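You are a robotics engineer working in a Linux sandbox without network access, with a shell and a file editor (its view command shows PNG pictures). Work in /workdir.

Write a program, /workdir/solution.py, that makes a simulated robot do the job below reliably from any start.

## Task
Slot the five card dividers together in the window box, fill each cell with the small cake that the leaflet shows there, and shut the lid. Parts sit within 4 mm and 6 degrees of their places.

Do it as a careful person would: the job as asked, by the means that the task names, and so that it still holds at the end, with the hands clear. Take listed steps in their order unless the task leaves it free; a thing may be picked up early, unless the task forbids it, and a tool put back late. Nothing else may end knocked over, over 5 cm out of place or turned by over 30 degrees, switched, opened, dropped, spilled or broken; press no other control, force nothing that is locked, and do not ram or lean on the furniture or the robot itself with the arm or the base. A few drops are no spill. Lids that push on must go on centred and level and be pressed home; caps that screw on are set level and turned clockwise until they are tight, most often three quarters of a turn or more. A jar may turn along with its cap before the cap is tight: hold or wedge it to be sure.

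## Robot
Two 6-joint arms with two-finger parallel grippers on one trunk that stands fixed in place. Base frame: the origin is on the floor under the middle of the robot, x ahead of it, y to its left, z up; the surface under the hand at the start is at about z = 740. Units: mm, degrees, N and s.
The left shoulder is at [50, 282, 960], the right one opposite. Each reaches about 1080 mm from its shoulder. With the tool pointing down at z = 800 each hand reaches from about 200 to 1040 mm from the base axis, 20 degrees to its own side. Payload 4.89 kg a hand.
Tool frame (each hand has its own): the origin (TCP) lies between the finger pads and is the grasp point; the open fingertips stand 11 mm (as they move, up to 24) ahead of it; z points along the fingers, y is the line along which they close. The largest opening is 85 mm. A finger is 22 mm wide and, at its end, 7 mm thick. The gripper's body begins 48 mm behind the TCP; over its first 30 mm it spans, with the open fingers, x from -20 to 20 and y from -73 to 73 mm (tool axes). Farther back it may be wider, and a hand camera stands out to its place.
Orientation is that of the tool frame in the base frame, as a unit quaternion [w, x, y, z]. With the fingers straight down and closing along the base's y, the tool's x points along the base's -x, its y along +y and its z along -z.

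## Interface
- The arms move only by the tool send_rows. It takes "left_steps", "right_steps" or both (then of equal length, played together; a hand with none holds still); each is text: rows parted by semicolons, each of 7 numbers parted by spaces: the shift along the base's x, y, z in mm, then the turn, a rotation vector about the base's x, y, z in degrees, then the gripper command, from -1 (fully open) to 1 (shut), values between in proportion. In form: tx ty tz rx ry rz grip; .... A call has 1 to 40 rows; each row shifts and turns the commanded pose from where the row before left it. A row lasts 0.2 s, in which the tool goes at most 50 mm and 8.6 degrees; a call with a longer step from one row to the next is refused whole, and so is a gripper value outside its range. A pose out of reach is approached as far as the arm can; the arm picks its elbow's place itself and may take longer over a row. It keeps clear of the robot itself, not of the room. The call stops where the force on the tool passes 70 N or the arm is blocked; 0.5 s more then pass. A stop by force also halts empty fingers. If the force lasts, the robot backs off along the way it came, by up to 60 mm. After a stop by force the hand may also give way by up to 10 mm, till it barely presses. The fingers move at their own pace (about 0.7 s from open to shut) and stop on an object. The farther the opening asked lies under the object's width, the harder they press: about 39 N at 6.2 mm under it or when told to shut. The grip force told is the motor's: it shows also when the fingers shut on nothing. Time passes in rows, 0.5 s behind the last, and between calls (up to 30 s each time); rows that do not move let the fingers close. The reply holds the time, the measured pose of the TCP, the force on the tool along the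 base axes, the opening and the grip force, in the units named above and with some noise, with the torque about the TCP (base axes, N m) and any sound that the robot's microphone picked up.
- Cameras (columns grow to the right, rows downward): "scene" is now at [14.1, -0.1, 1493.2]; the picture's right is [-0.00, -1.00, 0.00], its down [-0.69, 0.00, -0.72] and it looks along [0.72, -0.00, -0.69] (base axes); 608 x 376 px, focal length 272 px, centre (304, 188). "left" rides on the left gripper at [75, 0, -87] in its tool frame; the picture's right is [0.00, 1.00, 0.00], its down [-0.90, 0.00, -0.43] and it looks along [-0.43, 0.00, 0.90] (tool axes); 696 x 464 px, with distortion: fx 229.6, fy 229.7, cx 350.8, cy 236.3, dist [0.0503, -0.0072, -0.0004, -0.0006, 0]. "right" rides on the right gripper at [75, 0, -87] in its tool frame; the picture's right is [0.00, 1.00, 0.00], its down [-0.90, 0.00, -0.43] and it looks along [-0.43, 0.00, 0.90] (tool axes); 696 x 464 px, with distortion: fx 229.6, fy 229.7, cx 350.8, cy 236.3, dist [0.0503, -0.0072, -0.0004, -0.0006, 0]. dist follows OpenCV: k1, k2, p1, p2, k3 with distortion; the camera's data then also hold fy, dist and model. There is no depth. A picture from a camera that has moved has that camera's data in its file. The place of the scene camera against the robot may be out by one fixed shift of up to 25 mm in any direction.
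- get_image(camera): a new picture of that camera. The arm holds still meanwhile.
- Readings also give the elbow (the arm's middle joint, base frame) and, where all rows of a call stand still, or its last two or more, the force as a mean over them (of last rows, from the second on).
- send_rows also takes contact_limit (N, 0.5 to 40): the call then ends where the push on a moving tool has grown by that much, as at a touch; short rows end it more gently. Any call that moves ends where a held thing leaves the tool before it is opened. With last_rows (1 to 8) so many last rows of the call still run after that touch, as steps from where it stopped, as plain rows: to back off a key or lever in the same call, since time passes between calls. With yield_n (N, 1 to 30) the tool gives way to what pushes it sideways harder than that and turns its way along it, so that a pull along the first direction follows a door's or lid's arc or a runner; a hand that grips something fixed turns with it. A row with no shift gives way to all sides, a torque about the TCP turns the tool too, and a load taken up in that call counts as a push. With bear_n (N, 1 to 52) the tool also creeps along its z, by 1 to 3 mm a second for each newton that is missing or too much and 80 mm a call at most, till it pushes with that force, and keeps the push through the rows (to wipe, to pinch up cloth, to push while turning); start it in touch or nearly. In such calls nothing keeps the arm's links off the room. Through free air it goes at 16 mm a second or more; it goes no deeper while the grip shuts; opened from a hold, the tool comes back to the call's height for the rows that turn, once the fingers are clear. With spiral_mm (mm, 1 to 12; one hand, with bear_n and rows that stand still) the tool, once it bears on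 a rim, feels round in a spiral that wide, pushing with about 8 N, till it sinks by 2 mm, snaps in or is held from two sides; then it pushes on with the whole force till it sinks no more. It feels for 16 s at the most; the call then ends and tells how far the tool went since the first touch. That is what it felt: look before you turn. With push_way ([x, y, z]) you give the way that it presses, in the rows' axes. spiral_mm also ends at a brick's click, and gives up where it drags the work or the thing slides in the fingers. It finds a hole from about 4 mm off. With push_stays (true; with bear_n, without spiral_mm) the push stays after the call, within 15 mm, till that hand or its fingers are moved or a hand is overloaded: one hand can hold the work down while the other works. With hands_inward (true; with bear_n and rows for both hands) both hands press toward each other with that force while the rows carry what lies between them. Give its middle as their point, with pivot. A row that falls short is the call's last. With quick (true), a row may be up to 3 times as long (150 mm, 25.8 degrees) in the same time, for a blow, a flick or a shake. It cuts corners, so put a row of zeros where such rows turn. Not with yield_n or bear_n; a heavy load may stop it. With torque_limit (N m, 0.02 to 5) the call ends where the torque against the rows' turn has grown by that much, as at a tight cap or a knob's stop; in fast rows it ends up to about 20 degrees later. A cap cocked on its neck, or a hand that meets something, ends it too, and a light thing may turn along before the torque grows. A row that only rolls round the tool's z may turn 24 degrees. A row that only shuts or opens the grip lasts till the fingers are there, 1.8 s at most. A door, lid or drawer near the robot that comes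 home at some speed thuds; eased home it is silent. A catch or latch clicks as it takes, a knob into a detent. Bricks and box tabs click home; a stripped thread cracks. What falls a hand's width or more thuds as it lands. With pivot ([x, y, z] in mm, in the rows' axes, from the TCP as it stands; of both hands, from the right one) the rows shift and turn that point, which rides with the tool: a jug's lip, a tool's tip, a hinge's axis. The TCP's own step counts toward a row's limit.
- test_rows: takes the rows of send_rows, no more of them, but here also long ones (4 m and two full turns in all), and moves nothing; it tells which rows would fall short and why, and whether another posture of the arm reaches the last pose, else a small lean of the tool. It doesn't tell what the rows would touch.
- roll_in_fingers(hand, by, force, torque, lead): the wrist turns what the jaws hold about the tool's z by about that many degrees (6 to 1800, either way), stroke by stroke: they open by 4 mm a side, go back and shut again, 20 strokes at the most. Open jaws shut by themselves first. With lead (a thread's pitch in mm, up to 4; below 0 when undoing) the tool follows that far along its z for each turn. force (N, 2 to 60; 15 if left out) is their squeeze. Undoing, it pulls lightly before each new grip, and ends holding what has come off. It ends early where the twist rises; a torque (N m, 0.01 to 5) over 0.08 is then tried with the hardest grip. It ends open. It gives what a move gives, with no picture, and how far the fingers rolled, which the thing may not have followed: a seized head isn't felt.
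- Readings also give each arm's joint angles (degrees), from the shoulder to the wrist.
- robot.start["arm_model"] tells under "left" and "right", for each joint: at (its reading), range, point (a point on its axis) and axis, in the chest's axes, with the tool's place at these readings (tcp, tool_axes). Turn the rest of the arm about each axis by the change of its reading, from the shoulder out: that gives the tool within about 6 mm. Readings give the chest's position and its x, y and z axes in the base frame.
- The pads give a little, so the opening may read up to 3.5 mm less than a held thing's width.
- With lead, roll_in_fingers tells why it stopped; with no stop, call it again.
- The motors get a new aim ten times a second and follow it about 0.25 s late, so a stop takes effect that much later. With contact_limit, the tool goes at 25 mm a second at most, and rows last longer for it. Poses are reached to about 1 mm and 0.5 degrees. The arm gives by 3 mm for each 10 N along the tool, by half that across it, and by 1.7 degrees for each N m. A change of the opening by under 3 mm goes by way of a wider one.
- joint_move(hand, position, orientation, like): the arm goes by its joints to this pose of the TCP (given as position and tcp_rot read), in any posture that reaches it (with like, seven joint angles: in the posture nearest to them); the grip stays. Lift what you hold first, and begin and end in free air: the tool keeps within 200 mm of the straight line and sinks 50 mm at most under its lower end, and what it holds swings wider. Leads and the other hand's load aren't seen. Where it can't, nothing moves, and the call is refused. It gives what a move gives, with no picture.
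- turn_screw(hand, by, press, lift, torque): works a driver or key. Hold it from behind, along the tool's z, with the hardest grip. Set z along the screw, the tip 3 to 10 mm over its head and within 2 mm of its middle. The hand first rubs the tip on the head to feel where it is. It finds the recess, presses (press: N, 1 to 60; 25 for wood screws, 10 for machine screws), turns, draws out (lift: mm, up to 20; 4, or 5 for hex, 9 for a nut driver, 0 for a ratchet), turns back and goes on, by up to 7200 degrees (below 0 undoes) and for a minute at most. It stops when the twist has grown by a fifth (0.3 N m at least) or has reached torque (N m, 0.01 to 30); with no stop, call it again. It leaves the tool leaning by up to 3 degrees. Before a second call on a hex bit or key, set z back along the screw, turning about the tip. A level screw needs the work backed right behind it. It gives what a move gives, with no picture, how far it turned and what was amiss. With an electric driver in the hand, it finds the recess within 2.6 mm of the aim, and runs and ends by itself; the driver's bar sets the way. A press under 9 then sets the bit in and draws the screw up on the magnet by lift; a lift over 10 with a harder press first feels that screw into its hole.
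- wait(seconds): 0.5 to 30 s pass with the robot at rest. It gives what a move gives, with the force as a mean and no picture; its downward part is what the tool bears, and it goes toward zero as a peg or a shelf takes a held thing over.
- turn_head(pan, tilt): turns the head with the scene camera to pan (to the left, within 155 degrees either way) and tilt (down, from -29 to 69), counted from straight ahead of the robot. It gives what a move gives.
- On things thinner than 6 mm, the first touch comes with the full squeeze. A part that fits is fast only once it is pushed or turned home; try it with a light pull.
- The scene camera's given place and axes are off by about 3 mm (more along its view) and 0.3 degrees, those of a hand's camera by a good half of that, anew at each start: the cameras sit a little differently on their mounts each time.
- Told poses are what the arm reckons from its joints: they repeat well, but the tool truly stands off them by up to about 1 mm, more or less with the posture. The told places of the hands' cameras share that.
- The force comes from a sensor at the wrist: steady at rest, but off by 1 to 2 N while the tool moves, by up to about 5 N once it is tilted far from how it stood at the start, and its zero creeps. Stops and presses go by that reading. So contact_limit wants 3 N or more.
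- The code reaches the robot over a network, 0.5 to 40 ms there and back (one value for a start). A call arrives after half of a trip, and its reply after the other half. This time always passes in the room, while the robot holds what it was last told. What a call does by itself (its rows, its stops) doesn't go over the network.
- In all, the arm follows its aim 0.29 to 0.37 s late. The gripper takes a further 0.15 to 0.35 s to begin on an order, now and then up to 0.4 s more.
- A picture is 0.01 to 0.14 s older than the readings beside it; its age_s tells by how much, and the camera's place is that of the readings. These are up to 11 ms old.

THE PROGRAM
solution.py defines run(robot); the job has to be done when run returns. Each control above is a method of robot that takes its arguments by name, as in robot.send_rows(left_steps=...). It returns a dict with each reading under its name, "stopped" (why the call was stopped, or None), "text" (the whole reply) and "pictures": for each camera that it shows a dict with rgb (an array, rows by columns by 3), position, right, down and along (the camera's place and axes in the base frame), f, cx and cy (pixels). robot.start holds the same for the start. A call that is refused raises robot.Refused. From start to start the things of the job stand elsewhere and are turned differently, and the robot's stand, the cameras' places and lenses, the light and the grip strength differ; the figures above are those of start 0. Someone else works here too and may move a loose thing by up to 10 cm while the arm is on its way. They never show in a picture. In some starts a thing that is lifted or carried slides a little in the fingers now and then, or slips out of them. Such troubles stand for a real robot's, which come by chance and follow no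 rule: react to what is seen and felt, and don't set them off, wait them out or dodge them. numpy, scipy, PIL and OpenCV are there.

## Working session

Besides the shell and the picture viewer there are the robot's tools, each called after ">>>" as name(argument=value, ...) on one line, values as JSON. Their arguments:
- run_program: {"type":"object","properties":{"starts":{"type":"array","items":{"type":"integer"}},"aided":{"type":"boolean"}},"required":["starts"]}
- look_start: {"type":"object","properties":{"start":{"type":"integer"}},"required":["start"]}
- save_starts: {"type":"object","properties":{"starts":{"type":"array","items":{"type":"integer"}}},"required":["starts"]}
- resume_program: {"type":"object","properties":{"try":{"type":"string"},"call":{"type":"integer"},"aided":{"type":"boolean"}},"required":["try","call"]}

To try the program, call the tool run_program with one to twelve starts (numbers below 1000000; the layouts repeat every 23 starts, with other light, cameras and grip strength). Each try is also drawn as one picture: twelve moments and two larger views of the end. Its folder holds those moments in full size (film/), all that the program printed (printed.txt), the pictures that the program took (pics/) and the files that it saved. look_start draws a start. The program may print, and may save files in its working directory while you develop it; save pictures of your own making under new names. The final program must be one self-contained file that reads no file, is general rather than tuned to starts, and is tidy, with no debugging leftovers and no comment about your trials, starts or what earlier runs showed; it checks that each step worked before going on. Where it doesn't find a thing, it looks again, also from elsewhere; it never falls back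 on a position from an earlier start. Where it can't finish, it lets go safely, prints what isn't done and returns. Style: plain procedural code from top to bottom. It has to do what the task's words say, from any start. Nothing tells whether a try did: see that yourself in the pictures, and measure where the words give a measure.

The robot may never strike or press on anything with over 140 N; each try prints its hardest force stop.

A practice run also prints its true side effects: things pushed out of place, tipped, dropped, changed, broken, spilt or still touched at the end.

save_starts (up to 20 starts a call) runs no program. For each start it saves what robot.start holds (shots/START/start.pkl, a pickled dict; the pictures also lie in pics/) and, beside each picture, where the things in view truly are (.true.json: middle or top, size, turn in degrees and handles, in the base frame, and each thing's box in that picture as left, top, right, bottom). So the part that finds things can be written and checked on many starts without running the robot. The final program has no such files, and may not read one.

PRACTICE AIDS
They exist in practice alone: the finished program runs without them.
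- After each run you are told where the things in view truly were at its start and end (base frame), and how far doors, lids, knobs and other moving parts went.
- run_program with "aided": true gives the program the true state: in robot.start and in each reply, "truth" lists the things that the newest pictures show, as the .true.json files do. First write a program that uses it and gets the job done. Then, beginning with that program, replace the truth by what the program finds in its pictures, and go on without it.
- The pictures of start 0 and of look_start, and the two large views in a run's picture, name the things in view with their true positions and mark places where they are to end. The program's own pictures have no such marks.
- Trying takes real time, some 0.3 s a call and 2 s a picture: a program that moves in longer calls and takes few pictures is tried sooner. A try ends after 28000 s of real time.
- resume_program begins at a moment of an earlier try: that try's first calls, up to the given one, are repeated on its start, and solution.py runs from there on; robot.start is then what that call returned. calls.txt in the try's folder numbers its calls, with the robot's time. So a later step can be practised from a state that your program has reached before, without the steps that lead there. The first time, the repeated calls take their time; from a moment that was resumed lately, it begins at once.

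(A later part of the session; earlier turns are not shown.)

```bash
cd /workdir; cat dev/p6_cakes.py dev/p8_look.py
```

```text
# ---------------------------------------------------------------- finding the cakes

CUP = ((0.0, 17.0, 0), (18.0, 22.2, 0))
SHAPES = {  # height over the base, radius, and whether the stretch below has the cake's own colour
    "steamed": CUP + ((18, 20.5, 0), (27, 20.5, 1), (33, 18.5, 1), (36, 14, 1), (36.1, 5, 1), (37, 0, 0)),
    "sesame": CUP + ((18, 19.5, 0), (25, 18.6, 1), (31, 15.4, 1), (36, 10.5, 1), (37.5, 6, 1), (38, 0, 1)),
    "coconut": CUP + ((18, 20, 0), (22, 20, 1), (29, 17.5, 1), (32.5, 16, 1), (38, 12, 0)),
    "chocolate": CUP + ((18, 20, 0), (22, 20.5, 1), (30, 18.5, 1), (35, 14.5, 1), (37.5, 6, 1), (38, 0, 1)),
    "yam": CUP + ((18, 18.5, 0), (32, 20, 1), (35, 18, 1), (36.5, 8, 1), (38, 7, 0))}
PATCH, PATCH_PITCH = 128, 0.6


def cross_axes(axis):
    """Rows: two unit vectors square to the axis, and the axis."""
    first = np.cross(axis, (1.0, 0.0, 0.0) if abs(axis[0]) < 0.8 else UP)
    first /= np.linalg.norm(first)
    return np.array([first, np.cross(axis, first), axis])


def leaned(lean):
    """The upward axis, tipped by the length of lean (degrees) toward its direction."""
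    return Rotation.from_rotvec((-lean[1], lean[0], 0.0), degrees=True).apply(UP)


def tilt_of(cake):
    return float(np.degrees(np.arccos(np.clip(cake["axis"][2], -1.0, 1.0))))


def screens(but):
    """The things that can hide a cake whose middle is at but."""
    blocks = [thing for thing in obstacles(("table", "box", "lid")) if np.linalg.norm(thing[0] - but) > 15.0]
    return blocks + [(middle, axes, half + 1.0) for middle, axes, half in box_blocks()]


def patch_of(view, kind, middle, blocks):
    """The view's surroundings of a cake, drawn square to the line of sight: where its colour is, and what counts."""
    distance = np.linalg.norm(middle - view["place"])
    axes = cross_axes((middle - view["place"]) / distance)
    steps = (np.arange(PATCH) - PATCH / 2) * PATCH_PITCH
    points = middle + steps[None, :, None] * axes[0] + steps[:, None, None] * axes[1]
    pixels = project(view, points)
    weight = sample(view["free"] * (1.0 - colour(view, "lid")), pixels)
    for centre, turn, half in blocks:
        if np.linalg.norm(np.maximum(abs((middle - centre) @ turn) - half, 0)) < 130.0:
            start, way = (view["place"] - centre) @ turn, (points - view["place"]) @ turn + 1e-6
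            low, high = (-half - start) / way, (half - start) / way
            enters, leaves = np.minimum(low, high).max(-1), np.maximum(low, high).min(-1)
            weight[(enters < leaves) & (enters < 1.0 - 5.0 / distance)] = 0.0
    weight *= (200.0 / max(distance, 130.0)) ** 2
    seen = weight * sample(colour(view, kind), pixels) * (steps[None, :] ** 2 + steps[:, None] ** 2 < 36.0 ** 2)
    return {"place": view["place"], "axes": axes, "scale": distance / PATCH_PITCH, "weight": weight, "seen": seen,
            "total": seen.sum()}


def overlap(patches, kind, middle, axis):
    """How well a cake that stands so covers its colour in the patches (0 to 1)."""
    shape = np.array(SHAPES[kind])
    heights = shape[:, 0] - CAKE_HEIGHT / 2
    rings = middle + heights[:, None, None] * axis + shape[:, 1, None, None] * (RING @ cross_axes(axis))
    both, either = 0.0, 150.0
    for patch in patches:
        local = (rings - patch["place"]) @ patch["axes"].T
        pixels = np.int32((local[..., :2] / local[..., 2:] * patch["scale"] + PATCH / 2) * 16)
        drawn = np.zeros((PATCH, PATCH), np.float32)
        level = (patch["place"] - middle) @ axis
        for index in np.argsort(-abs((heights[1:] + heights[:-1]) / 2 - level)):
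            hull = cv2.convexHull(pixels[index:index + 2].reshape(-1, 2))
            cv2.fillConvexPoly(drawn, hull, shape[index + 1, 2], cv2.LINE_8, 4)
        common = np.vdot(drawn, patch["seen"])
        both, either = both + common, either + np.vdot(drawn, patch["weight"]) + patch["total"] - common
    return both / either


def nearest_views(views, point, count):
    shown = facing(views, point, 450.0)
    return sorted(shown, key=lambda view: np.linalg.norm(view["place"] - point))[:count]


def fit_colour(views, cake, search):
    """The place and axis near the cake's that explain its colour best; with search, it may lie in any way."""
    blocks, kind = screens(cake["middle"]), cake["kind"]
    patches = [patch_of(view, kind, cake["middle"], blocks) for view in views]

    def score(values):
        return overlap(patches, kind, values[:3], leaned(values[3:]))

    way = cake["axis"][:2] / max(np.linalg.norm(cake["axis"][:2]), 1e-6)
    starts = [np.array([*cake["middle"], *(tilt_of(cake) * way)])]
    best = climb(score, starts[0], (4, 4, 4, 12, 12), 2, 0.05)
    if search and (score(best) < 0.8 or np.linalg.norm(best[3:]) > 35.0):
        height = cake["middle"][2] + 2.0 if in_box(cake["middle"], 8.0) else TABLE_Z + 21.0
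        for tilt in (76.0, 137.0):
            for way in RING[::3, :2]:
                lean = tilt * way
                place = climb(lambda place: score(np.array([*place, height, *lean])),
                              cake["middle"][:2] - 9.0 * leaned(lean)[:2], (5, 5), 1, 0.3)
                starts.append(np.array([*place, height, *lean]))
        starts = sorted(starts[1:], key=score)[-2:]
        best = max([best] + [climb(score, start, (3, 3, 3, 12, 12), 2, 0.05) for start in starts], key=score)
    return dict(cake, middle=best[:3], axis=leaned(best[3:]), quality=score(best))


def fit_level(views, cake, spread=0.0):
    """The level shift of the cake, searched so far round, that explains its colour best."""
    blocks, kind = screens(cake["middle"]), cake["kind"]
    patches = [patch_of(view, kind, cake["middle"], blocks) for view in views]

    def score(shift):
        return overlap(patches, kind, cake["middle"] + np.append(shift, 0.0), cake["axis"])

    shift = climb(score, max(np.vstack([(0.0, 0.0), spread * RING[::4, :2]]), key=score), (2.5, 2.5), 2, 0.05)
    return dict(cake, middle=cake["middle"] + np.append(shift, 0.0), quality=score(shift))


def fit_cup(views, middle):
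    """A cake that stands on its head, from the bright round bottom of its cup."""
    top = UP * CAKE_HEIGHT / 2
    pairs = np.stack([15.6 * RING, 18.4 * RING], 1) + top

    def steps(place):
        return np.mean([contrast(view, np.append(place, middle[2]) + pairs, 0.1) for view in views], 0)

    def score(place):
        return steps(place).mean()

    shifts = combinations(np.arange(-6, 7, 1.5), np.arange(-6, 7, 1.5), [0])[:, :2]
    middle = np.append(climb(score, max(middle[:2] + shifts, key=score), (1, 1), 1, 0.05), middle[2])
    white = share(views, "white", middle + top + 11.0 * RING).mean()
    return {"kind": None, "middle": middle, "axis": -UP, "where": "table",
            "quality": np.sort(steps(middle[:2]))[:16].mean() * white}


def ground(point):
    """The height of the board or the table under a point."""
    return BOARD_Z if np.all(abs(to_frame(state["board"], point)[:2]) < BOARD_HALF) else TABLE_Z


def peaks(values, points, least, apart):
    """The raster points at which the values peak, the highest first."""
    tops = np.argwhere((values == ndimage.maximum_filter(values, 9)) & (values > least))
    found = []
    for row, column in sorted(tops, key=lambda top: -values[tuple(top)]):
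        if all(np.linalg.norm(points[row, column] - other) > apart for other in found):
            found.append(points[row, column])
    return found


def disc(radius, pitch, size):
    steps = np.arange(-size, size + 1) * pitch
    return np.float32(steps[:, None] ** 2 + steps[None, :] ** 2 <= radius ** 2)


def in_box(point, margin=0.0):
    return "box" in state and np.all(abs(to_frame(state["box"], point)[:2]) < (BOX_X + margin, BOX_Y + margin))


def on_table(views, point, near=None):
    """Whether the views show table or board round this point, and it is not in the box nor far from near."""
    if near is not None and np.linalg.norm((point - near)[:2]) > 75.0:
        return False
    if outside(to_frame(state["board"], point)[:2], (-200.0, -545.0), (350.0, 545.0)) > 0.0:
        return False
    ring = np.append(point[:2], TABLE_Z + 6) + 40.0 * RING
    plain = share(views, "white", ring) + share(views, "board", ring) + share(views, "card", ring)
    return plain.mean() > 0.6 and not in_box(point, 8.0) and len(facing(views, point, 450.0)) > 0


def apart_from(point, cakes):
    return all(np.linalg.norm(point[:2] - cake["middle"][:2]) > 33.0 for cake in cakes)


def find_cups(views, cakes, near):
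    """Cakes that stand on their heads, away from the given ones."""
    inner, outer = disc(15.0, 1.5, 16) - disc(9.0, 1.5, 16), disc(23.0, 1.5, 16) - disc(19.0, 1.5, 16)
    quarter = np.pad(np.ones((17, 17), np.float32), (0, 16))
    kernel, cups = quarter * (inner / (inner * quarter).sum() - outer / (outer * quarter).sum()), []
    for base in (TABLE_Z, BOARD_Z):
        points = raster(base + CAKE_HEIGHT, 1.5)
        grey = mean_grey(views, points)
        rise = np.min([cv2.filter2D(grey, -1, np.rot90(kernel, count).copy()) for count in range(4)], 0)
        spots = [point for point in peaks(rise * (share(views, "white", points) > 0.7), points, 0.02, 20.0)
                 if ground(point) == base and apart_from(point, cakes) and on_table(views, point, near)]
        cups += [fit_cup(nearest_views(views, point, 4), point - UP * CAKE_HEIGHT / 2) for point in spots[:8]]
    return [cup for cup in cups if cup["quality"] > 0.27]


def colour_spots(views, kind, height):
    """The points at that height round which the views show the most of a cake's colour, the best first."""
    points, kernel = raster(height, 3.0), disc(18.0, 3.0, 6)
    cover = cv2.filter2D(share(views, kind, points), -1, kernel / kernel.sum())
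    return peaks(cover - ndimage.grey_opening(cover, 21), points, 0.07, 36.0)


def fit_spot(views, kind, point, foot):
    """The cake that lies in any way under a spot of its colour, with its foot at about that height."""
    guess = {"kind": kind, "middle": np.append(point[:2], foot + CAKE_HEIGHT / 2), "axis": UP, "where": "table"}
    return fit_colour(nearest_views(views, guess["middle"], 4), guess, True)


def distinct(fits):
    """The best of the fits at each place."""
    cakes = []
    for cake in sorted(fits, key=lambda cake: -cake["quality"]):
        if apart_from(cake["middle"], cakes):
            cakes.append(cake)
    return cakes


def find_cakes(views, near=None):
    """The cakes that these views show outside the box: all of them, or those near a point."""
    fits = []
    for kind in KINDS:
        spots = [point for point in colour_spots(views, kind, TABLE_Z + 32.0) if on_table(views, point, near)]
        fits += [fit_spot(views, kind, point, ground(point)) for point in spots[:4]]
    fits = [cake for cake in fits if cake["quality"] > 0.52 and tilt_of(cake) < 158.0
            and TABLE_Z + 10 < cake["middle"][2] < BOARD_Z + 30 and on_table(views, cake["middle"])]
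    return distinct(fits + find_cups(views, fits, near))


def fit_upturned(views, place):
    """A cake that lies in the box near this place with its cup up, from the cup's bright outline."""
    def scores(shifts, lean):
        axis, total = leaned(lean), 0.0
        cup = np.vstack([(height - CAKE_HEIGHT / 2) * axis + radius * RING @ cross_axes(axis) for height, radius, _ in CUP])
        for view in views:
            pixels = project(view, place + np.pad(shifts, ((0, 0), (0, 1)))[:, None] + cup)
            for part, weight in ((pixels, 0.6), (pixels[:, :len(RING)], 0.4)):
                rim = np.take_along_axis(part, (part @ RING[:, :2].T).argmax(1)[..., None], 1)
                step = sample(view["grey"], rim - 2.0 * RING[:, :2]) - sample(view["grey"], rim + 2.0 * RING[:, :2])
                total = total + weight * (step / (abs(step) + 0.1) * sample(view["free"], rim)).mean(1)
        return total / len(views)

    shifts, leans = combinations(*[np.arange(-16.0, 17.0, 2.0)] * 2), [*(137.0 * RING[::2, :2]), (180.0, 0.0)]
    table = np.array([scores(shifts, lean) for lean in leans])
    row, column = np.unravel_index(table.argmax(), table.shape)
    best = climb(lambda values: scores(values[None, :2], values[2:])[0], [*shifts[column], *leans[row]], (1, 1, 8, 8))
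    return {"kind": None, "middle": place + np.append(best[:2], 0.0), "axis": leaned(best[2:]),
            "quality": scores(best[None, :2], best[2:])[0]}


def find_strays(views):
    """The cakes that these views show in the box or on top of it, beyond those that are known."""
    known, found = cakes_at("table", "cell"), []
    for kind in KINDS:
        same, fits = [cake for cake in known if cake["kind"] == kind], []
        for foot in (FLOOR_Z, FLOOR_Z + 34.0) if len(same) < 2 else ():
            spots = [point for point in colour_spots(views, kind, foot + 32.0) if in_box(point, 8.0)]
            fits += [fit_spot(views, kind, point, foot) for point in spots[:4] if apart_from(point, same)]
        found += distinct(fit for fit in fits if fit["quality"] > 0.4 and in_box(fit["middle"], 8.0)
                          and all(np.linalg.norm(fit["middle"] - cake["middle"]) > 28.0 for cake in known))[:2 - len(same)]
    if len(known + found) < len(CELLS):
        places = [place for place in to_world(state["box"], CELLS) + 2.0 * UP if apart_from(place, known + found)]
        fits = [fit_upturned(nearest_views(views, place, 4), place) for place in places]
        found += distinct(fit for fit in fits if fit["quality"] > 0.1 and apart_from(fit["middle"], known + found))
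    return [dict(cake, where="astray") for cake in found[:len(CELLS) - len(known)]]


# ---------------------------------------------------------------- looking round

CAMERA, SIGHT = np.array([75.0, 0.0, -87.0]), np.array([-0.26, 0.0, 0.966])
SURVEYS = (((740, 380, 1010, 0, 10), (890, 380, 1010, 0, 10), (880, 120, 1010, 0, 10), (740, 120, 1010, 0, 10)),
           ((700, 470, 980, 30, 0), (880, 470, 980, 30, 25), (930, 250, 980, -30, 25), (900, 20, 980, -40, 25),
            (720, 20, 980, -60, 5), (680, 250, 980, 0, 0)))


def look(hand):
    """A picture by the hand's camera, taken once the arm has come to rest."""
    rest(hand)
    shot = state["robot"].get_image(camera=hand)["pictures"][hand]
    return make_view(hand, shot, measured(hand), opening(hand))


def viewpoints(target, distances, yaws, pitches):
    """Tool poses whose camera faces a point, whether each hand can take them, and whether the lid is in between."""
    choices = combinations(distances, yaws, pitches)
    poses = np.column_stack([np.zeros((len(choices), 3)), choices[:, 1:]])
    sights = tool_axes(poses) @ SIGHT * choices[:, :1]
    poses[:, :3] = target - sights - tool_axes(poses) @ CAMERA
    lines = target - sights[:, None] * np.linspace(0.15, 1.0, 30)[:, None]
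    good = {hand: room_along(hand, poses[:, None], 85.0, obstacles()) > 15.0 for hand in SIDE}
    return poses, good, gaps(lines, 12.0, lid_blocks(state["box"], state["lid"])) < 0.0


def views_of(target, distance, count, hands=tuple(SIDE)):
    """Pictures of a point: one from as steeply above as can be, the others from directions far apart."""
    poses, good, hidden = viewpoints(target, [distance], np.arange(-150.0, 151.0, 30.0), (-15.0, 0.0, 15.0, 25.0))
    hand = max(hands, key=lambda hand: good[hand].sum())
    if not good[hand].any():
        raise Trouble("no hand gets a view of %s" % np.round(target))
    costs = 0.001 * abs(poses[:, 3]) + 0.5 * hidden + 1e3 * ~good[hand]
    ways, views = tool_axes(poses) @ SIGHT, []
    merits, apart = -3.0 * ways[:, 2], np.full(len(poses), 2.0)
    for _ in range(count):
        best = np.argmax(merits - costs)
        travel(hand, poses[best], None if state["held"][hand] else 85.0)
        views.append(look(hand))
        merits = apart = np.minimum(apart, np.linalg.norm(ways - ways[best], axis=1))
    return views


def survey(stations):
    """Pictures of the table by both hands, from these poses of the left hand and their mirror images."""
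    views = []
    for hand, side in SIDE.items():
        own = []
        for station in stations:
            pose = within_reach(hand, np.multiply(station, (1, side, 1, side, 1)))
            while clearance(hand, pose, 85.0, room_blocks())[0] < 25.0:
                pose[:2] -= (5.0, 15.0)
            travel(hand, pose, 85.0)
            own.append(look(hand))
        if hand not in state["white"]:
            calibrate_camera(hand, own)
        views += own
    return views


def read_leaflet():
    """Notes which kind of cake the leaflet shows in each cell. Tells whether it could be read."""
    foot = np.array([*state["board"][:2] + (395.0, -100.0), TABLE_Z + 20.0])
    poses, good, hidden = viewpoints(foot, np.arange(340.0, 700.0, 40.0), np.arange(-45.0, 46.0, 7.5),
                                     np.arange(15.0, 46.0, 5.0))
    costs = np.linalg.norm(poses[:, :3] - foot, axis=1) + 2.0 * abs(poses[:, 3]) + 500.0 * hidden
    costs, readings = costs + 1e6 * ~(good["left"] | good["right"]), []
    while costs.min() < 1e6 and len(readings) < 8 and min(readings, default=[1.0])[0] > 0.1:
        best = costs.argmin()
        hand = "right" if good["right"][best] else "left"
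        travel(hand, poses[best], 85.0)
        readings.append(min(map(read_panel, leaflet_panels(look(hand))), default=(1e3, [])))
        costs += 400.0 * (np.linalg.norm(poses[:, :3] - poses[best, :3], axis=1) < 100.0)
    miss, kinds = min(readings, default=(1e3, []))
    state["kinds"] = kinds if miss < 0.17 else []
    return miss < 0.17


def settled(views, cake):
    """A nearly upright cake stands on the board or on the table, or it leans on the board's edge."""
    if tilt_of(cake) > 45.0:
        return cake
    local = to_frame(state["board"], cake["middle"])[:2]
    beyond = abs(local) - BOARD_HALF
    ways = [(ground(cake["middle"]) + CAKE_HEIGHT / 2, UP)]
    if -8.0 < beyond.max() < 30.0:
        outward = turn_z(state["board"][2])[:2, beyond.argmax()] * np.sign(local[beyond.argmax()])
        ways = [(TABLE_Z + CAKE_HEIGHT / 2, UP), (BOARD_Z + CAKE_HEIGHT / 2, UP),
                (TABLE_Z + rest_height(LEANING), leaned(LEANING * outward))]
    near = nearest_views(views, cake["middle"], 4)
    fits = [fit_level(near, dict(cake, middle=np.append(cake["middle"][:2], z), axis=axis)) for z, axis in ways]
    return max(fits, key=lambda fit: fit["quality"])


def note_cakes(views):
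    """Notes the cakes that are not yet in their cells. Tells whether all ten are known."""
    state["cakes"] = cakes = cakes_at("cell")
    found = [settled(views, cake) for cake in find_cakes(views)]
    for cake in sorted(found, key=lambda cake: cake["kind"] is None):
        if len(cakes) < len(CELLS) and (cake["kind"] is None or sum(cake["kind"] == c["kind"] for c in cakes) < 2):
            cakes.append(cake)
    return len(cakes) == len(CELLS)


def look_round():
    """Finds the board, the box, the cards and the cakes, from more places if need be. Tells whether it saw all."""
    views = []
    for stations in SURVEYS:
        views += survey(stations)
        board = state["board"] if "board" in state else find_board(views)
        box = find_box(views)
        if board is None or box is None:
            continue
        state["board"] = board
        note_box(box)
        state["cards"] = state["cards"] or find_cards(views)
        if state["cards"] and note_cakes(views):
            return True
    if not state["cards"]:
        raise Trouble("the box and the dividers are not all to be seen")
    return False


def note_box(box):
    """Notes where the box stands, and with it the cakes in it."""
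    old = state.get("box", box)
    state["box"] = np.array([*box[:2], old[2] + wrap(box[2] - old[2])])
    for cake in cakes_at("cell"):
        cake["middle"] = to_world(box, to_frame(old, cake["middle"]))


def follow_box(views, spread=4.0):
    """Corrects the box's place from its rim in these views."""
    box, quality = fit_frame(views, rim_pairs(), state["box"], spread, spread / 3.0)
    if quality < 0.27:
        raise Trouble("the box is not where it was")
    note_box(box)


def box_stays(hand, view):
    """Tells whether the box is where it was. If not, the hand finds it anew from higher up, with what it holds."""
    try:
        follow_box([view])
        return True
    except Trouble:
        glide(hand, [within_reach(hand, raised(state["pose"][hand], RIM_Z + 170.0 - state["pose"][hand][2]))])
    box = find_box(views_of(to_world(state["box"], (0, 0, RIM_Z)), 290.0, 2, [hand]))
    if box is None or np.linalg.norm(box[:2] - state["box"][:2]) + abs(wrap(box[2] - state["box"][2])) < 2.0:
        raise Trouble("the box is not to be seen")
    note_box(box)
    return False


def carried(cake, pose):
    """A held cake as it lies when the tool is in this pose."""
    turn = tool_axes(pose) @ tool_axes(cake["grip"]).T
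    return dict(cake, middle=pose[:3] + turn @ (cake["middle"] - cake["grip"][:3]), axis=turn @ cake["axis"])


def note_card(card, views):
    """Notes from the brown edge of its top whether a card is in its seat, loose beside or above it, or not there."""
    home, top, end = seat(card, state["box"]), FLOOR_Z + CARD_HEIGHT, card["length"] / 2 - 8.0
    view = min(views, key=lambda view: abs(to_frame(home, view["place"])[1]))
    far = -np.copysign(CARD_THICK / 2, to_frame(home, view["place"])[1])
    red, blue, _ = tones(view)
    pairs, short = edge((-end, far, top), (end, far, top), (0, -0.8 * far, 0), end / 20), card["length"] == SHORT_CARD
    frame, quality = fit_frame([dict(view, grey=red - blue)], pairs, home, 6.0, 14.0 if short else 6.0)
    beside = not short and abs(to_frame(home, to_world(frame, pairs[[0, -1], 0]))[:, 1] - far / 5).max() > 3.8
    if quality < 0.18:
        card["where"] = "lost"
    else:
        card["where"] = "loose" if beside or card["proud"] > 7.0 else "box"
        card["off"] = (frame - home) * (beside, beside, 1.0)


def lid_angle(views):
    """How far the lid stands open, from the dark front bar of its frame."""
    def shown(angle, shift):
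        bar = lid_point(np.linspace(-130, 130, 14)[:, None], np.array([120.0, 124.0, 128.0, 111.0]), 0.0, angle)
        return share(views, "lid", to_world(state["box"], bar + [0.0, shift, 0.0])).mean(0) @ (1, 1, 1, -3) / 3.0

    quality, angle = max((shown(angle, shift) - 0.01 * abs(shift), angle) for angle in np.arange(0.0, 70.0, 1.5)
                         for shift in np.arange(-6.0, 6.1, 1.5))
    return angle if quality > 0.5 else LID_OPEN


def inspect(cake):
    """Looks at a cake on the table from three sides, and notes how it lies and of which kind it is."""
    views = views_of(cake["middle"], 220.0, 3)
    cake["where"] = "sought"
    found = [fit for fit in find_cakes(views, cake["middle"]) if apart_from(fit["middle"], cakes_at("table"))]
    if found:
        nearest = min(found, key=lambda fit: np.linalg.norm(fit["middle"] - cake["middle"]))
        cake.update(settled(views, nearest))
    cake["where"] = "table"
    if not found:
        raise Trouble("a cake is not where it was")
```

```bash
cd /workdir; cat dev/p7_plan.py
```

```text
# ---------------------------------------------------------------- planning: cards, box wall and lid

CARD_GRIP_DEPTH, CARD_OPENING = 13.0, 18.0
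WALL_GRIP_DEPTH, WALL_OPENING = 12.0, 24.0
LID_OPENING = 70.0
FLIPS = (-360.0, -180.0, 0.0, 180.0, 360.0)


def pinch(frame, tips, grip, width=CARD_THICK):
    """The tool pose that has its fingertips at that height, across the frame's x; grip is (along, flip, pitch)."""
    along, flip, pitch = grip
    return backed([*to_world(frame, (along, 0.0, tips)), frame[2] + flip, pitch], tip_lead(width))


def card_path(card, box, grip, turn, twist):
    """Tool poses that bring a held card over the box askew, under the rim, straight, and down to its seat."""
    tips, frame = CARD_HEIGHT - CARD_GRIP_DEPTH, seat(card, box) + [0.0, 0.0, turn]
    askew = frame + [0.0, 0.0, twist * (26.0 if card["length"] == SHORT_CARD else 16.0)]
    return [pinch(askew, RIM_Z + 18 + tips, grip), pinch(askew, RIM_Z - 7 + tips, grip),
            pinch(frame, RIM_Z - 7 + tips, grip), pinch(frame, FLOOR_Z + tips, grip)]


def plan_way_in(card, hand, grips, box, skip=()):
    """The best of the grips, the card's half turns on the way and the side it goes in askew to; or None."""
    ways = [(grip, turn, twist) for grip in grips for turn in FLIPS for twist in (-1.0, 1.0)]
    if not ways:
        return None
    paths = np.array([card_path(card, box, *way) for way in ways])
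    rooms = room_along(hand, paths, CARD_OPENING, obstacles(("box", card, *skip), box) + wall_blocks(box))
    best = np.argmax(np.minimum(rooms, 8.0) - 0.002 * (abs(paths[:, 3, 3]) + [abs(way[0][1]) for way in ways]))
    return ways[best] if rooms[best] > 2.0 else None


def plan_card(card, box, skip=()):
    """The hand and the grip with which a card gets from the rack into the box; None if there are none."""
    around = obstacles((card, *skip), box)
    alongs = (-20.0, 20.0) if card["length"] == SHORT_CARD else (0.0,)
    for lean in (0.0, 8.0, 16.0, 24.0, 30.0):
        for hand in ("right", "left"):
            grips = combinations(alongs, FLIPS[1:4], sorted({-lean, lean}))
            picks = np.array([pinch(card["frame"], BOARD_Z + CARD_HEIGHT - CARD_GRIP_DEPTH, grip) for grip in grips])
            rooms = room_along(hand, np.stack([picks, raised(picks, 25), raised(picks, 60)], 1), CARD_OPENING, around)
            way = plan_way_in(card, hand, grips[rooms > 2.0], box, skip)
            if way:
                return hand, way[0]
    return None


def drag_path(start, goal, wall, grip, count):
    """Tool poses that hold a wall (its frame in the box) while the box slides from start to goal."""
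    boxes = np.linspace(start, goal, count)
    return np.array([pinch([*to_world(box, (*wall[:2], 0))[:2], box[2] + wall[2]], RIM_Z - WALL_GRIP_DEPTH, grip)
                     for box in boxes])


def plan_drag(start, goal, skip=()):
    """The hand, the wall and the grip with which to slide the box to the goal; None if there are none."""
    ways = [((0.0, WALL / 2 - BOX_Y, 0.0), along) for along in (-110.0, -55.0, 0.0, 55.0, 110.0)]
    ways += [((side * (BOX_X - WALL / 2), 0.0, 90.0), along) for side in (-1, 1) for along in (-30.0, 25.0)]
    ways = [(wall, np.array([along, flip, pitch])) for wall, along in ways for flip in FLIPS
            for pitch in (-30.0, -15.0, 0.0, 15.0, 30.0)]
    paths = np.array([drag_path(start, goal, wall, grip, 6) for wall, grip in ways])
    ends = [np.stack([paths[:, end], raised(paths[:, end], 45.0)], 1) for end in (0, -1)]
    effort = [0.15 * abs(grip[2]) + 0.03 * abs(grip[0]) + 0.04 * abs(wall[0]) for wall, grip in ways]
    best = (-1e3, None)
    for hand in SIDE:
        room = room_along(hand, paths, WALL_OPENING, obstacles(("box", "lid", *skip)))
        for box, end in zip((start, goal), ends):
            room = np.minimum(room, room_along(hand, end, WALL_OPENING, obstacles(("box", *skip), box)))
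            far_walls = clearance(hand, raised(end[:, 0], WALL_GRIP_DEPTH + 8.0), WALL_OPENING, wall_blocks(box))
            room = np.minimum(room, np.where(far_walls > 2.0, 1e3, -1.0))
        scores = np.where(room > 3.0, np.minimum(room, 10.0) - effort, -1e3)
        if scores.max() > best[0]:
            best = (scores.max(), (hand, *ways[scores.argmax()]))
    return best[1]


def lid_path(box, grip, angles):
    """Tool poses in which the inner face of the rear finger leads the lid's edge, and later its tip the lid's top."""
    poses = []
    for angle in angles:
        _, y, z = lid_point(0.0, LID_LENGTH, 0.0, angle)
        y += np.interp(angle, (0.0, 20.0, 50.0, 60.0), (4.0, 10.0, 10.0, 0.0)) - LID_OPENING / 2
        z += np.interp(angle, (0.0, 10.0, 20.0, 50.0, 60.0), (1.0, 0.0, -4.0, -5.0, -13.0))
        poses.append(pinch([*to_world(box, (0, y, 0))[:2], box[2]], z, grip, LID_OPENING))
    return np.array(poses)


def plan_lid(box, skip=()):
    """The hand and the grip with which to lead the lid shut; None if there are none."""
    grips = combinations((0.0, -50.0, 50.0, -100.0, 100.0), FLIPS, (0.0, -12.0, 12.0, -24.0, 24.0))
    paths = np.array([lid_path(box, grip, (LID_OPEN + 8, 110.0, 90.0, 60.0, 30.0, 0.0)) for grip in grips])
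    paths = np.concatenate([paths, raised(paths[:, [0, -1]], 30.0)], 1)
    effort, best = 0.3 * abs(grips[:, 2]) + 0.03 * abs(grips[:, 0]) + 0.002 * abs(paths[:, 0, 3]), (-1e3, None)
    for hand in SIDE:
        room = room_along(hand, paths, LID_OPENING, obstacles(("box", "lid", *skip), box))
        scores = np.where(room > 3.0, -effort, -1e3)
        if scores.max() > best[0]:
            best = (scores.max(), (hand, grips[scores.argmax()]))
    return best[1]


# ---------------------------------------------------------------- planning: cakes

CAKE_OPENING, CAKE_WIDTH, CELL_OPENING = 58.0, 39.5, 44.2
CELLS = combinations((-120.0, -60.0, 0.0, 60.0, 120.0), (31.0, -31.0), [FLOOR_Z + CAKE_HEIGHT / 2])
PITCHES, CELL_PITCH, CELL_LIFT = np.arange(-69.0, 43.0, 5.0), 6.0, 11.0
LEANING, ON_ITS_SIDE = 23.0, 76.0


def cake_poses(middles, turns, beyond):
    """Tool poses for each middle and each (yaw, pitch), with the fingertips so far beyond the middle."""
    poses = [[*middle, *turn] for middle in middles for turn in turns]
    return backed(poses, tip_lead(CAKE_WIDTH) - beyond)


def cake_room(hand, poses, blocks):
    """The clearance for gripping or letting go of a cake at each pose, with the ways there and away."""
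    paths = np.stack([poses, backed(poses, 30.0), backed(poses, 70.0), raised(poses, 40.0)], 1)
    return room_along(hand, paths, (CAKE_OPENING,) * 3 + (CAKE_WIDTH,), blocks)


def cake_grips(cake, hands, pitches, beyond, box=None, square=True):
    """The possible grips as (clearance, hand, pose); with square, the fingers close square to a toppled cake's axis."""
    yaws = np.arange(-210.0, 211.0, 15.0)
    if square and 10.0 < tilt_of(cake) < 170.0:
        yaws = np.degrees(np.arctan2(cake["axis"][1], cake["axis"][0])) + np.array(FLIPS)
    poses, blocks = cake_poses([cake["middle"]], combinations(yaws, pitches), beyond), obstacles((cake,), box)
    return [(room, hand, pose) for hand in hands for room, pose in zip(cake_room(hand, poses, blocks), poses)
            if room > 2.0]


def plain_grip(cake, hands, box=None):
    """The best grip from straight above as (hand, pose), or None."""
    grips = cake_grips(cake, hands, [CELL_PITCH], -1.0, box) if tilt_of(cake) < 10.0 else []
    return max(grips, key=lambda grip: min(grip[0], 12.0) - 0.02 * abs(grip[2][3]))[1:] if grips else None


def over_cell(cell, box, yaws):
    """Tool poses that hold a cake in a cell with the fingertips just clear of the cards' tops."""
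    return cake_poses([to_world(box, CELLS[cell]) + UP * CELL_LIFT], combinations(yaws, [CELL_PITCH]), -1.0)


def cell_pose(hand, cell, box):
    """The pose in which the hand lets a cake down into a cell, its fingers clear of the walls; None if it cannot."""
    poses = over_cell(cell, box, box[2] + np.arange(-405.0, 406.0, 15.0))
    room = room_along(hand, np.stack([poses, raised(poses, 25.0), raised(poses, 50.0)], 1), CELL_OPENING,
                      lid_blocks(box, state["lid"]))
    walls = clearance(hand, poses, CELL_OPENING, wall_blocks(box))
    scores = np.minimum(room, 8.0) + 3.0 * np.minimum(walls, 7.0) - 0.01 * abs(poses[:, 3])
    scores[(room < 3.0) | (walls < 0.0)] = -1e3
    return poses[scores.argmax()] if scores.max() > -1e3 else None


def cell_hands(cell, box):
    return [hand for hand in SIDE if cell_pose(hand, cell, box) is not None]


def reaches(hand, places, height, spare=12.0):
    """Whether the hand gets over these level places, pointing down."""
    flat = np.reshape(places, (-1, 2))
    poses = np.column_stack([flat, np.full(len(flat), height), np.zeros((len(flat), 2))])
    return (arm_shape(hand, poses)["spare"] > spare).reshape(np.shape(places)[:-1])


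def rack_points():
    return np.vstack([to_world(card["frame"], combinations(np.linspace(-1, 1, 7) * card["length"] / 2, [0], [0]))
                      for card in state["cards"]])[:, :2]


def free_spots(cake, boxes):
    """Flat places to set a cake down on, clear of the box in each of its frames, with the room round each."""
    half_x, half_y = BOARD_HALF
    local = combinations(np.arange(25.0 - half_x, half_x, 22.0), np.arange(-half_y - 140, half_y + 140, 22.0), [0])
    spots = to_world(state["board"], local)
    from_edge = outside(local[:, :2], (-half_x, -half_y), (half_x, half_y))
    spots[:, 2] = np.where(from_edge < 0.0, BOARD_Z, TABLE_Z)
    room = np.linalg.norm(spots[:, None, :2] - rack_points(), axis=-1).min(1) + 5.0
    boxes = np.atleast_2d(boxes)
    room = np.minimum(room, outside(into_frames(boxes, spots), (-BOX_X, -BOX_Y), (BOX_X, BOX_Y)).min(0))
    room = np.minimum(room, outside(into_frames(boxes[[0, -1]], spots), (-BOX_X, 0), (BOX_X, 140.0)).min(0))
    for other in state["cakes"]:
        if other is not cake and other["where"] == "table":
            room = np.minimum(room, np.linalg.norm(spots[:, :2] - other["middle"][:2], axis=1) - 10.0)
    good = (room > 50.0) & ((from_edge < -24.0) | (from_edge > 36.0)) & (abs(spots[:, 1]) < 490.0)
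    return spots[good], room[good]


def rest_height(tilt):
    """How high a cake's middle is when it touches the ground tipped by so much."""
    height, radius = np.array(SHAPES["yam"])[:, :2].T
    return float(np.max((CAKE_HEIGHT / 2 - height) * np.cos(np.radians(tilt)) + radius * np.sin(np.radians(tilt))))


def turned_pitches(cake, pose, tilt):
    """The pitches at which a cake gripped in this pose comes to the given tilt."""
    toward = cake["axis"] @ heading(pose[3])
    senses = (-1.0, 1.0) if tilt_of(cake) > 170.0 else (1.0 if toward >= 0.0 else -1.0,)
    pitches = [pose[4] + sense * (tilt_of(cake) - tilt) for sense in senses]
    return [pitch for pitch in pitches if PITCHES.min() - 1.0 <= pitch <= PITCHES.max() + 1.0]


def next_tilts(cake):
    """The tilts to which one grip can bring a cake on its way to upright, the best first."""
    tilt = tilt_of(cake)
    return (0.0,) if tilt < 40.0 else (0.0, 12.0) if tilt < 112.0 else (ON_ITS_SIDE, ON_ITS_SIDE + 5.0)


def plan_drop(cake, hand, grip, pitch, tilt, boxes, fetchers):
    """Where the hand can set down a cake that it took in the grip, so that it can be dealt with from there."""
    spots, room = free_spots(cake, boxes)
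    served = [reaches(fetcher, spots[:, :2], 860.0) for fetcher in SIDE]
    wanted = np.any([near for fetcher, near in zip(SIDE, served) if fetcher in fetchers], 0)
    scores = np.minimum(room, 75.0 if tilt < 40 else 130.0) + 30.0 * np.sum(served, 0) * (tilt < 40)
    scores -= 0.04 * np.linalg.norm(spots - cake["middle"], axis=1) + 0.05 * abs(spots[:, 0] - 720.0)
    spots = spots[np.argsort(-scores)[wanted[np.argsort(-scores)]]] + UP * rest_height(tilt)
    turns = combinations(grip[3] + np.arange(-360.0, 360.0, 20.0), [pitch])
    axis, offset = (cake["axis"], cake["middle"] - grip[:3]) @ tool_axes(grip)
    blocks = obstacles((cake,))
    for first in range(0, len(spots), 25):
        poses = np.array([[*spot, *turn] for spot in spots[first:first + 25] for turn in turns])
        middles = poses[:, :3].copy()
        poses[:, :3] -= tool_axes(poses) @ offset
        rooms = cake_room(hand, poses, blocks)
        order = np.argsort(0.002 * np.arange(len(poses)) + 0.005 * abs(poses[:, 3] - grip[3]) - np.minimum(rooms, 7.0))
        for index in order[rooms[order] > 2.0][:8]:
            placed = dict(cake, middle=middles[index], axis=tool_axes(poses[index]) @ axis if tilt > 40 else UP)
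            if can_go_on(cake, placed, boxes[-1], fetchers):
                return poses[index]
    return None


def can_go_on(cake, placed, box, fetchers):
    """Whether a cake, once set down so, can be fetched or stood up."""
    cakes = state["cakes"]
    state["cakes"] = [other for other in cakes if other is not cake]
    if tilt_of(placed) < 10.0:
        good = plain_grip(placed, fetchers, box) is not None
    else:
        grips = cake_grips(placed, SIDE, PITCHES[::2], 6.0, box)
        goal = next_tilts(placed)[0]
        good = sum(len(turned_pitches(placed, pose, goal)) for room, _, pose in grips if room > 3.0) > 1
    state["cakes"] = cakes
    return good


def plan_shift(cake, boxes, fetchers):
    """The hand, the grip and the pose to let go in, which move a cake to a free place and turn it toward upright."""
    tilt = tilt_of(cake)
    beyond = 2.0 if tilt < 40.0 else 6.0
    for goal, square in [(goal, True) for goal in (*next_tilts(cake), tilt)] + [(tilt, False)]:
        grips = cake_grips(cake, SIDE, PITCHES, beyond, square=square)
        ways = [(min(room, 7.0) - 0.002 * ((pose[4] + 8) ** 2 + (pitch + 8) ** 2) - 0.004 * abs(pose[3]), hand, pose,
                 pitch) for room, hand, pose in grips for pitch in turned_pitches(cake, pose, goal)]
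        tried = set()
        for _, hand, pose, pitch in sorted(ways, key=lambda way: -way[0]):
            if (hand, round(pitch / 12.0)) not in tried and len(tried) < 8:
                tried.add((hand, round(pitch / 12.0)))
                drop = plan_drop(cake, hand, pose, pitch, goal, boxes, fetchers)
                if drop is not None:
                    return hand, pose, drop
    return None


# ---------------------------------------------------------------- planning: where the box is best worked on

def box_candidates():
    """Frames on the board and clear of the rack in which the arms reach the whole box, with a cost for each."""
    start, (half_x, half_y) = state["box"], BOARD_HALF
    local = combinations(np.arange(40.0 - half_x, half_x - 40, 15.0), np.arange(-half_y, half_y, 15.0), [0])
    frames = np.array([start] + [[x, y, start[2] + turn] for x, y, _ in to_world(state["board"], local)
                                 for turn in np.arange(-100.0, 101.0, 10.0)])
    feet = out_of_frames(frames, combinations((-100, 100), (-45, 45))).reshape(-1, 2)
    feet = into_frames(state["board"][None], feet).reshape(len(frames), -1, 2)
    frames = frames[outside(feet, -BOARD_HALF, BOARD_HALF).max(1) < 0.0]
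    cells = np.array([reaches(hand, out_of_frames(frames, CELLS), 860.0) for hand in SIDE])
    frames, cells = frames[cells.any(0).all(1)], cells[:, cells.any(0).all(1)]
    shift = np.linalg.norm(frames[:, :2] - start[:2], axis=1) + 2.0 * abs(frames[:, 2] - start[2])
    costs = 0.003 * shift + 0.6 * (shift > 0.0)
    for card in cards_at("rack"):
        places = out_of_frames(frames, [(card["slot"], 0.0)])[:, 0]
        yaws, needed = frames[:, 2] + seat(card, np.zeros(3))[2], np.full(len(frames), 1e4)
        for pitch in (24.0, -24.0, 16.0, -16.0, 8.0, -8.0, 0.0):
            poses = np.column_stack([places, np.full(len(frames), 850.0), yaws, np.full(len(frames), pitch)])
            needed[arm_shape("right", poses)["spare"] > 30.0] = abs(pitch)
        shaded = outside(into_frames(frames, [card["frame"]])[:, 0], (-BOX_X, 0), (BOX_X, 140.0)) < 40.0
        costs += 0.008 * needed + 1e3 * shaded
    return frames[costs < 50.0], cells[:, costs < 50.0], costs[costs < 50.0]


def swept(frames, points):
    """How near the box comes to each point (columns) as it slides to each frame (rows)."""
    return np.min([outside(into_frames(state["box"] + part * (frames - state["box"]), points), (-BOX_X, -BOX_Y),
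                           (BOX_X, BOX_Y)) for part in np.linspace(0.0, 1.0, 11)], 0)


def workable(box):
    """Whether the cards, the cakes and the lid could all be handled with the box in this frame."""
    return (all(cell_hands(cell, box) for cell in range(len(CELLS))) and plan_lid(box, state["cakes"])
            and all(plan_card(card, box, state["cakes"]) for card in cards_at("rack")))


def plan_box():
    """The frame to work on the box in and the cakes to clear away first, with the least extra handling; or None."""
    frames, cells, costs = box_candidates()
    cakes = cakes_at("table")
    places = np.reshape([cake["middle"][:2] for cake in cakes], (-1, 2))
    now = state["box"][None]
    near_rack = swept(frames, rack_points())
    costs += 1e3 * (near_rack < np.minimum(14.0, swept(now, rack_points()) - 1.0)).any(1)
    shaded = outside(into_frames(frames, places), (-BOX_X, BOX_Y), (BOX_X, 140.0)) < 25.0
    blocking = (swept(frames, places) < np.minimum(40.0, swept(now, places) - 1.0)) | shaded
    for index, cake in enumerate(cakes):
        if not cake_grips(cake, SIDE, PITCHES[::2], 2.0):
            costs += 1e3 * blocking[:, index]
        if tilt_of(cake) < 10.0:
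            own = [cell for cell, kind in enumerate(state["kinds"]) if kind == cake["kind"]]
            near = np.array([reaches(hand, cake["middle"][:2], 860.0) for hand in SIDE])
            direct = cells[near][:, :, own].any(0).mean(1) if own else 1.0
            costs += np.where(blocking[:, index], 1.2, 1.0 - direct)
    for index in [index for index in np.argsort(costs)[:400] if costs[index] < 500.0][::3][:40]:
        box, first = frames[index], [cake for cake, flag in zip(cakes, blocking[index]) if flag]
        if workable(box) and (np.allclose(box, state["box"]) or plan_drag(state["box"], box, first)):
            return box, first
    return None
```

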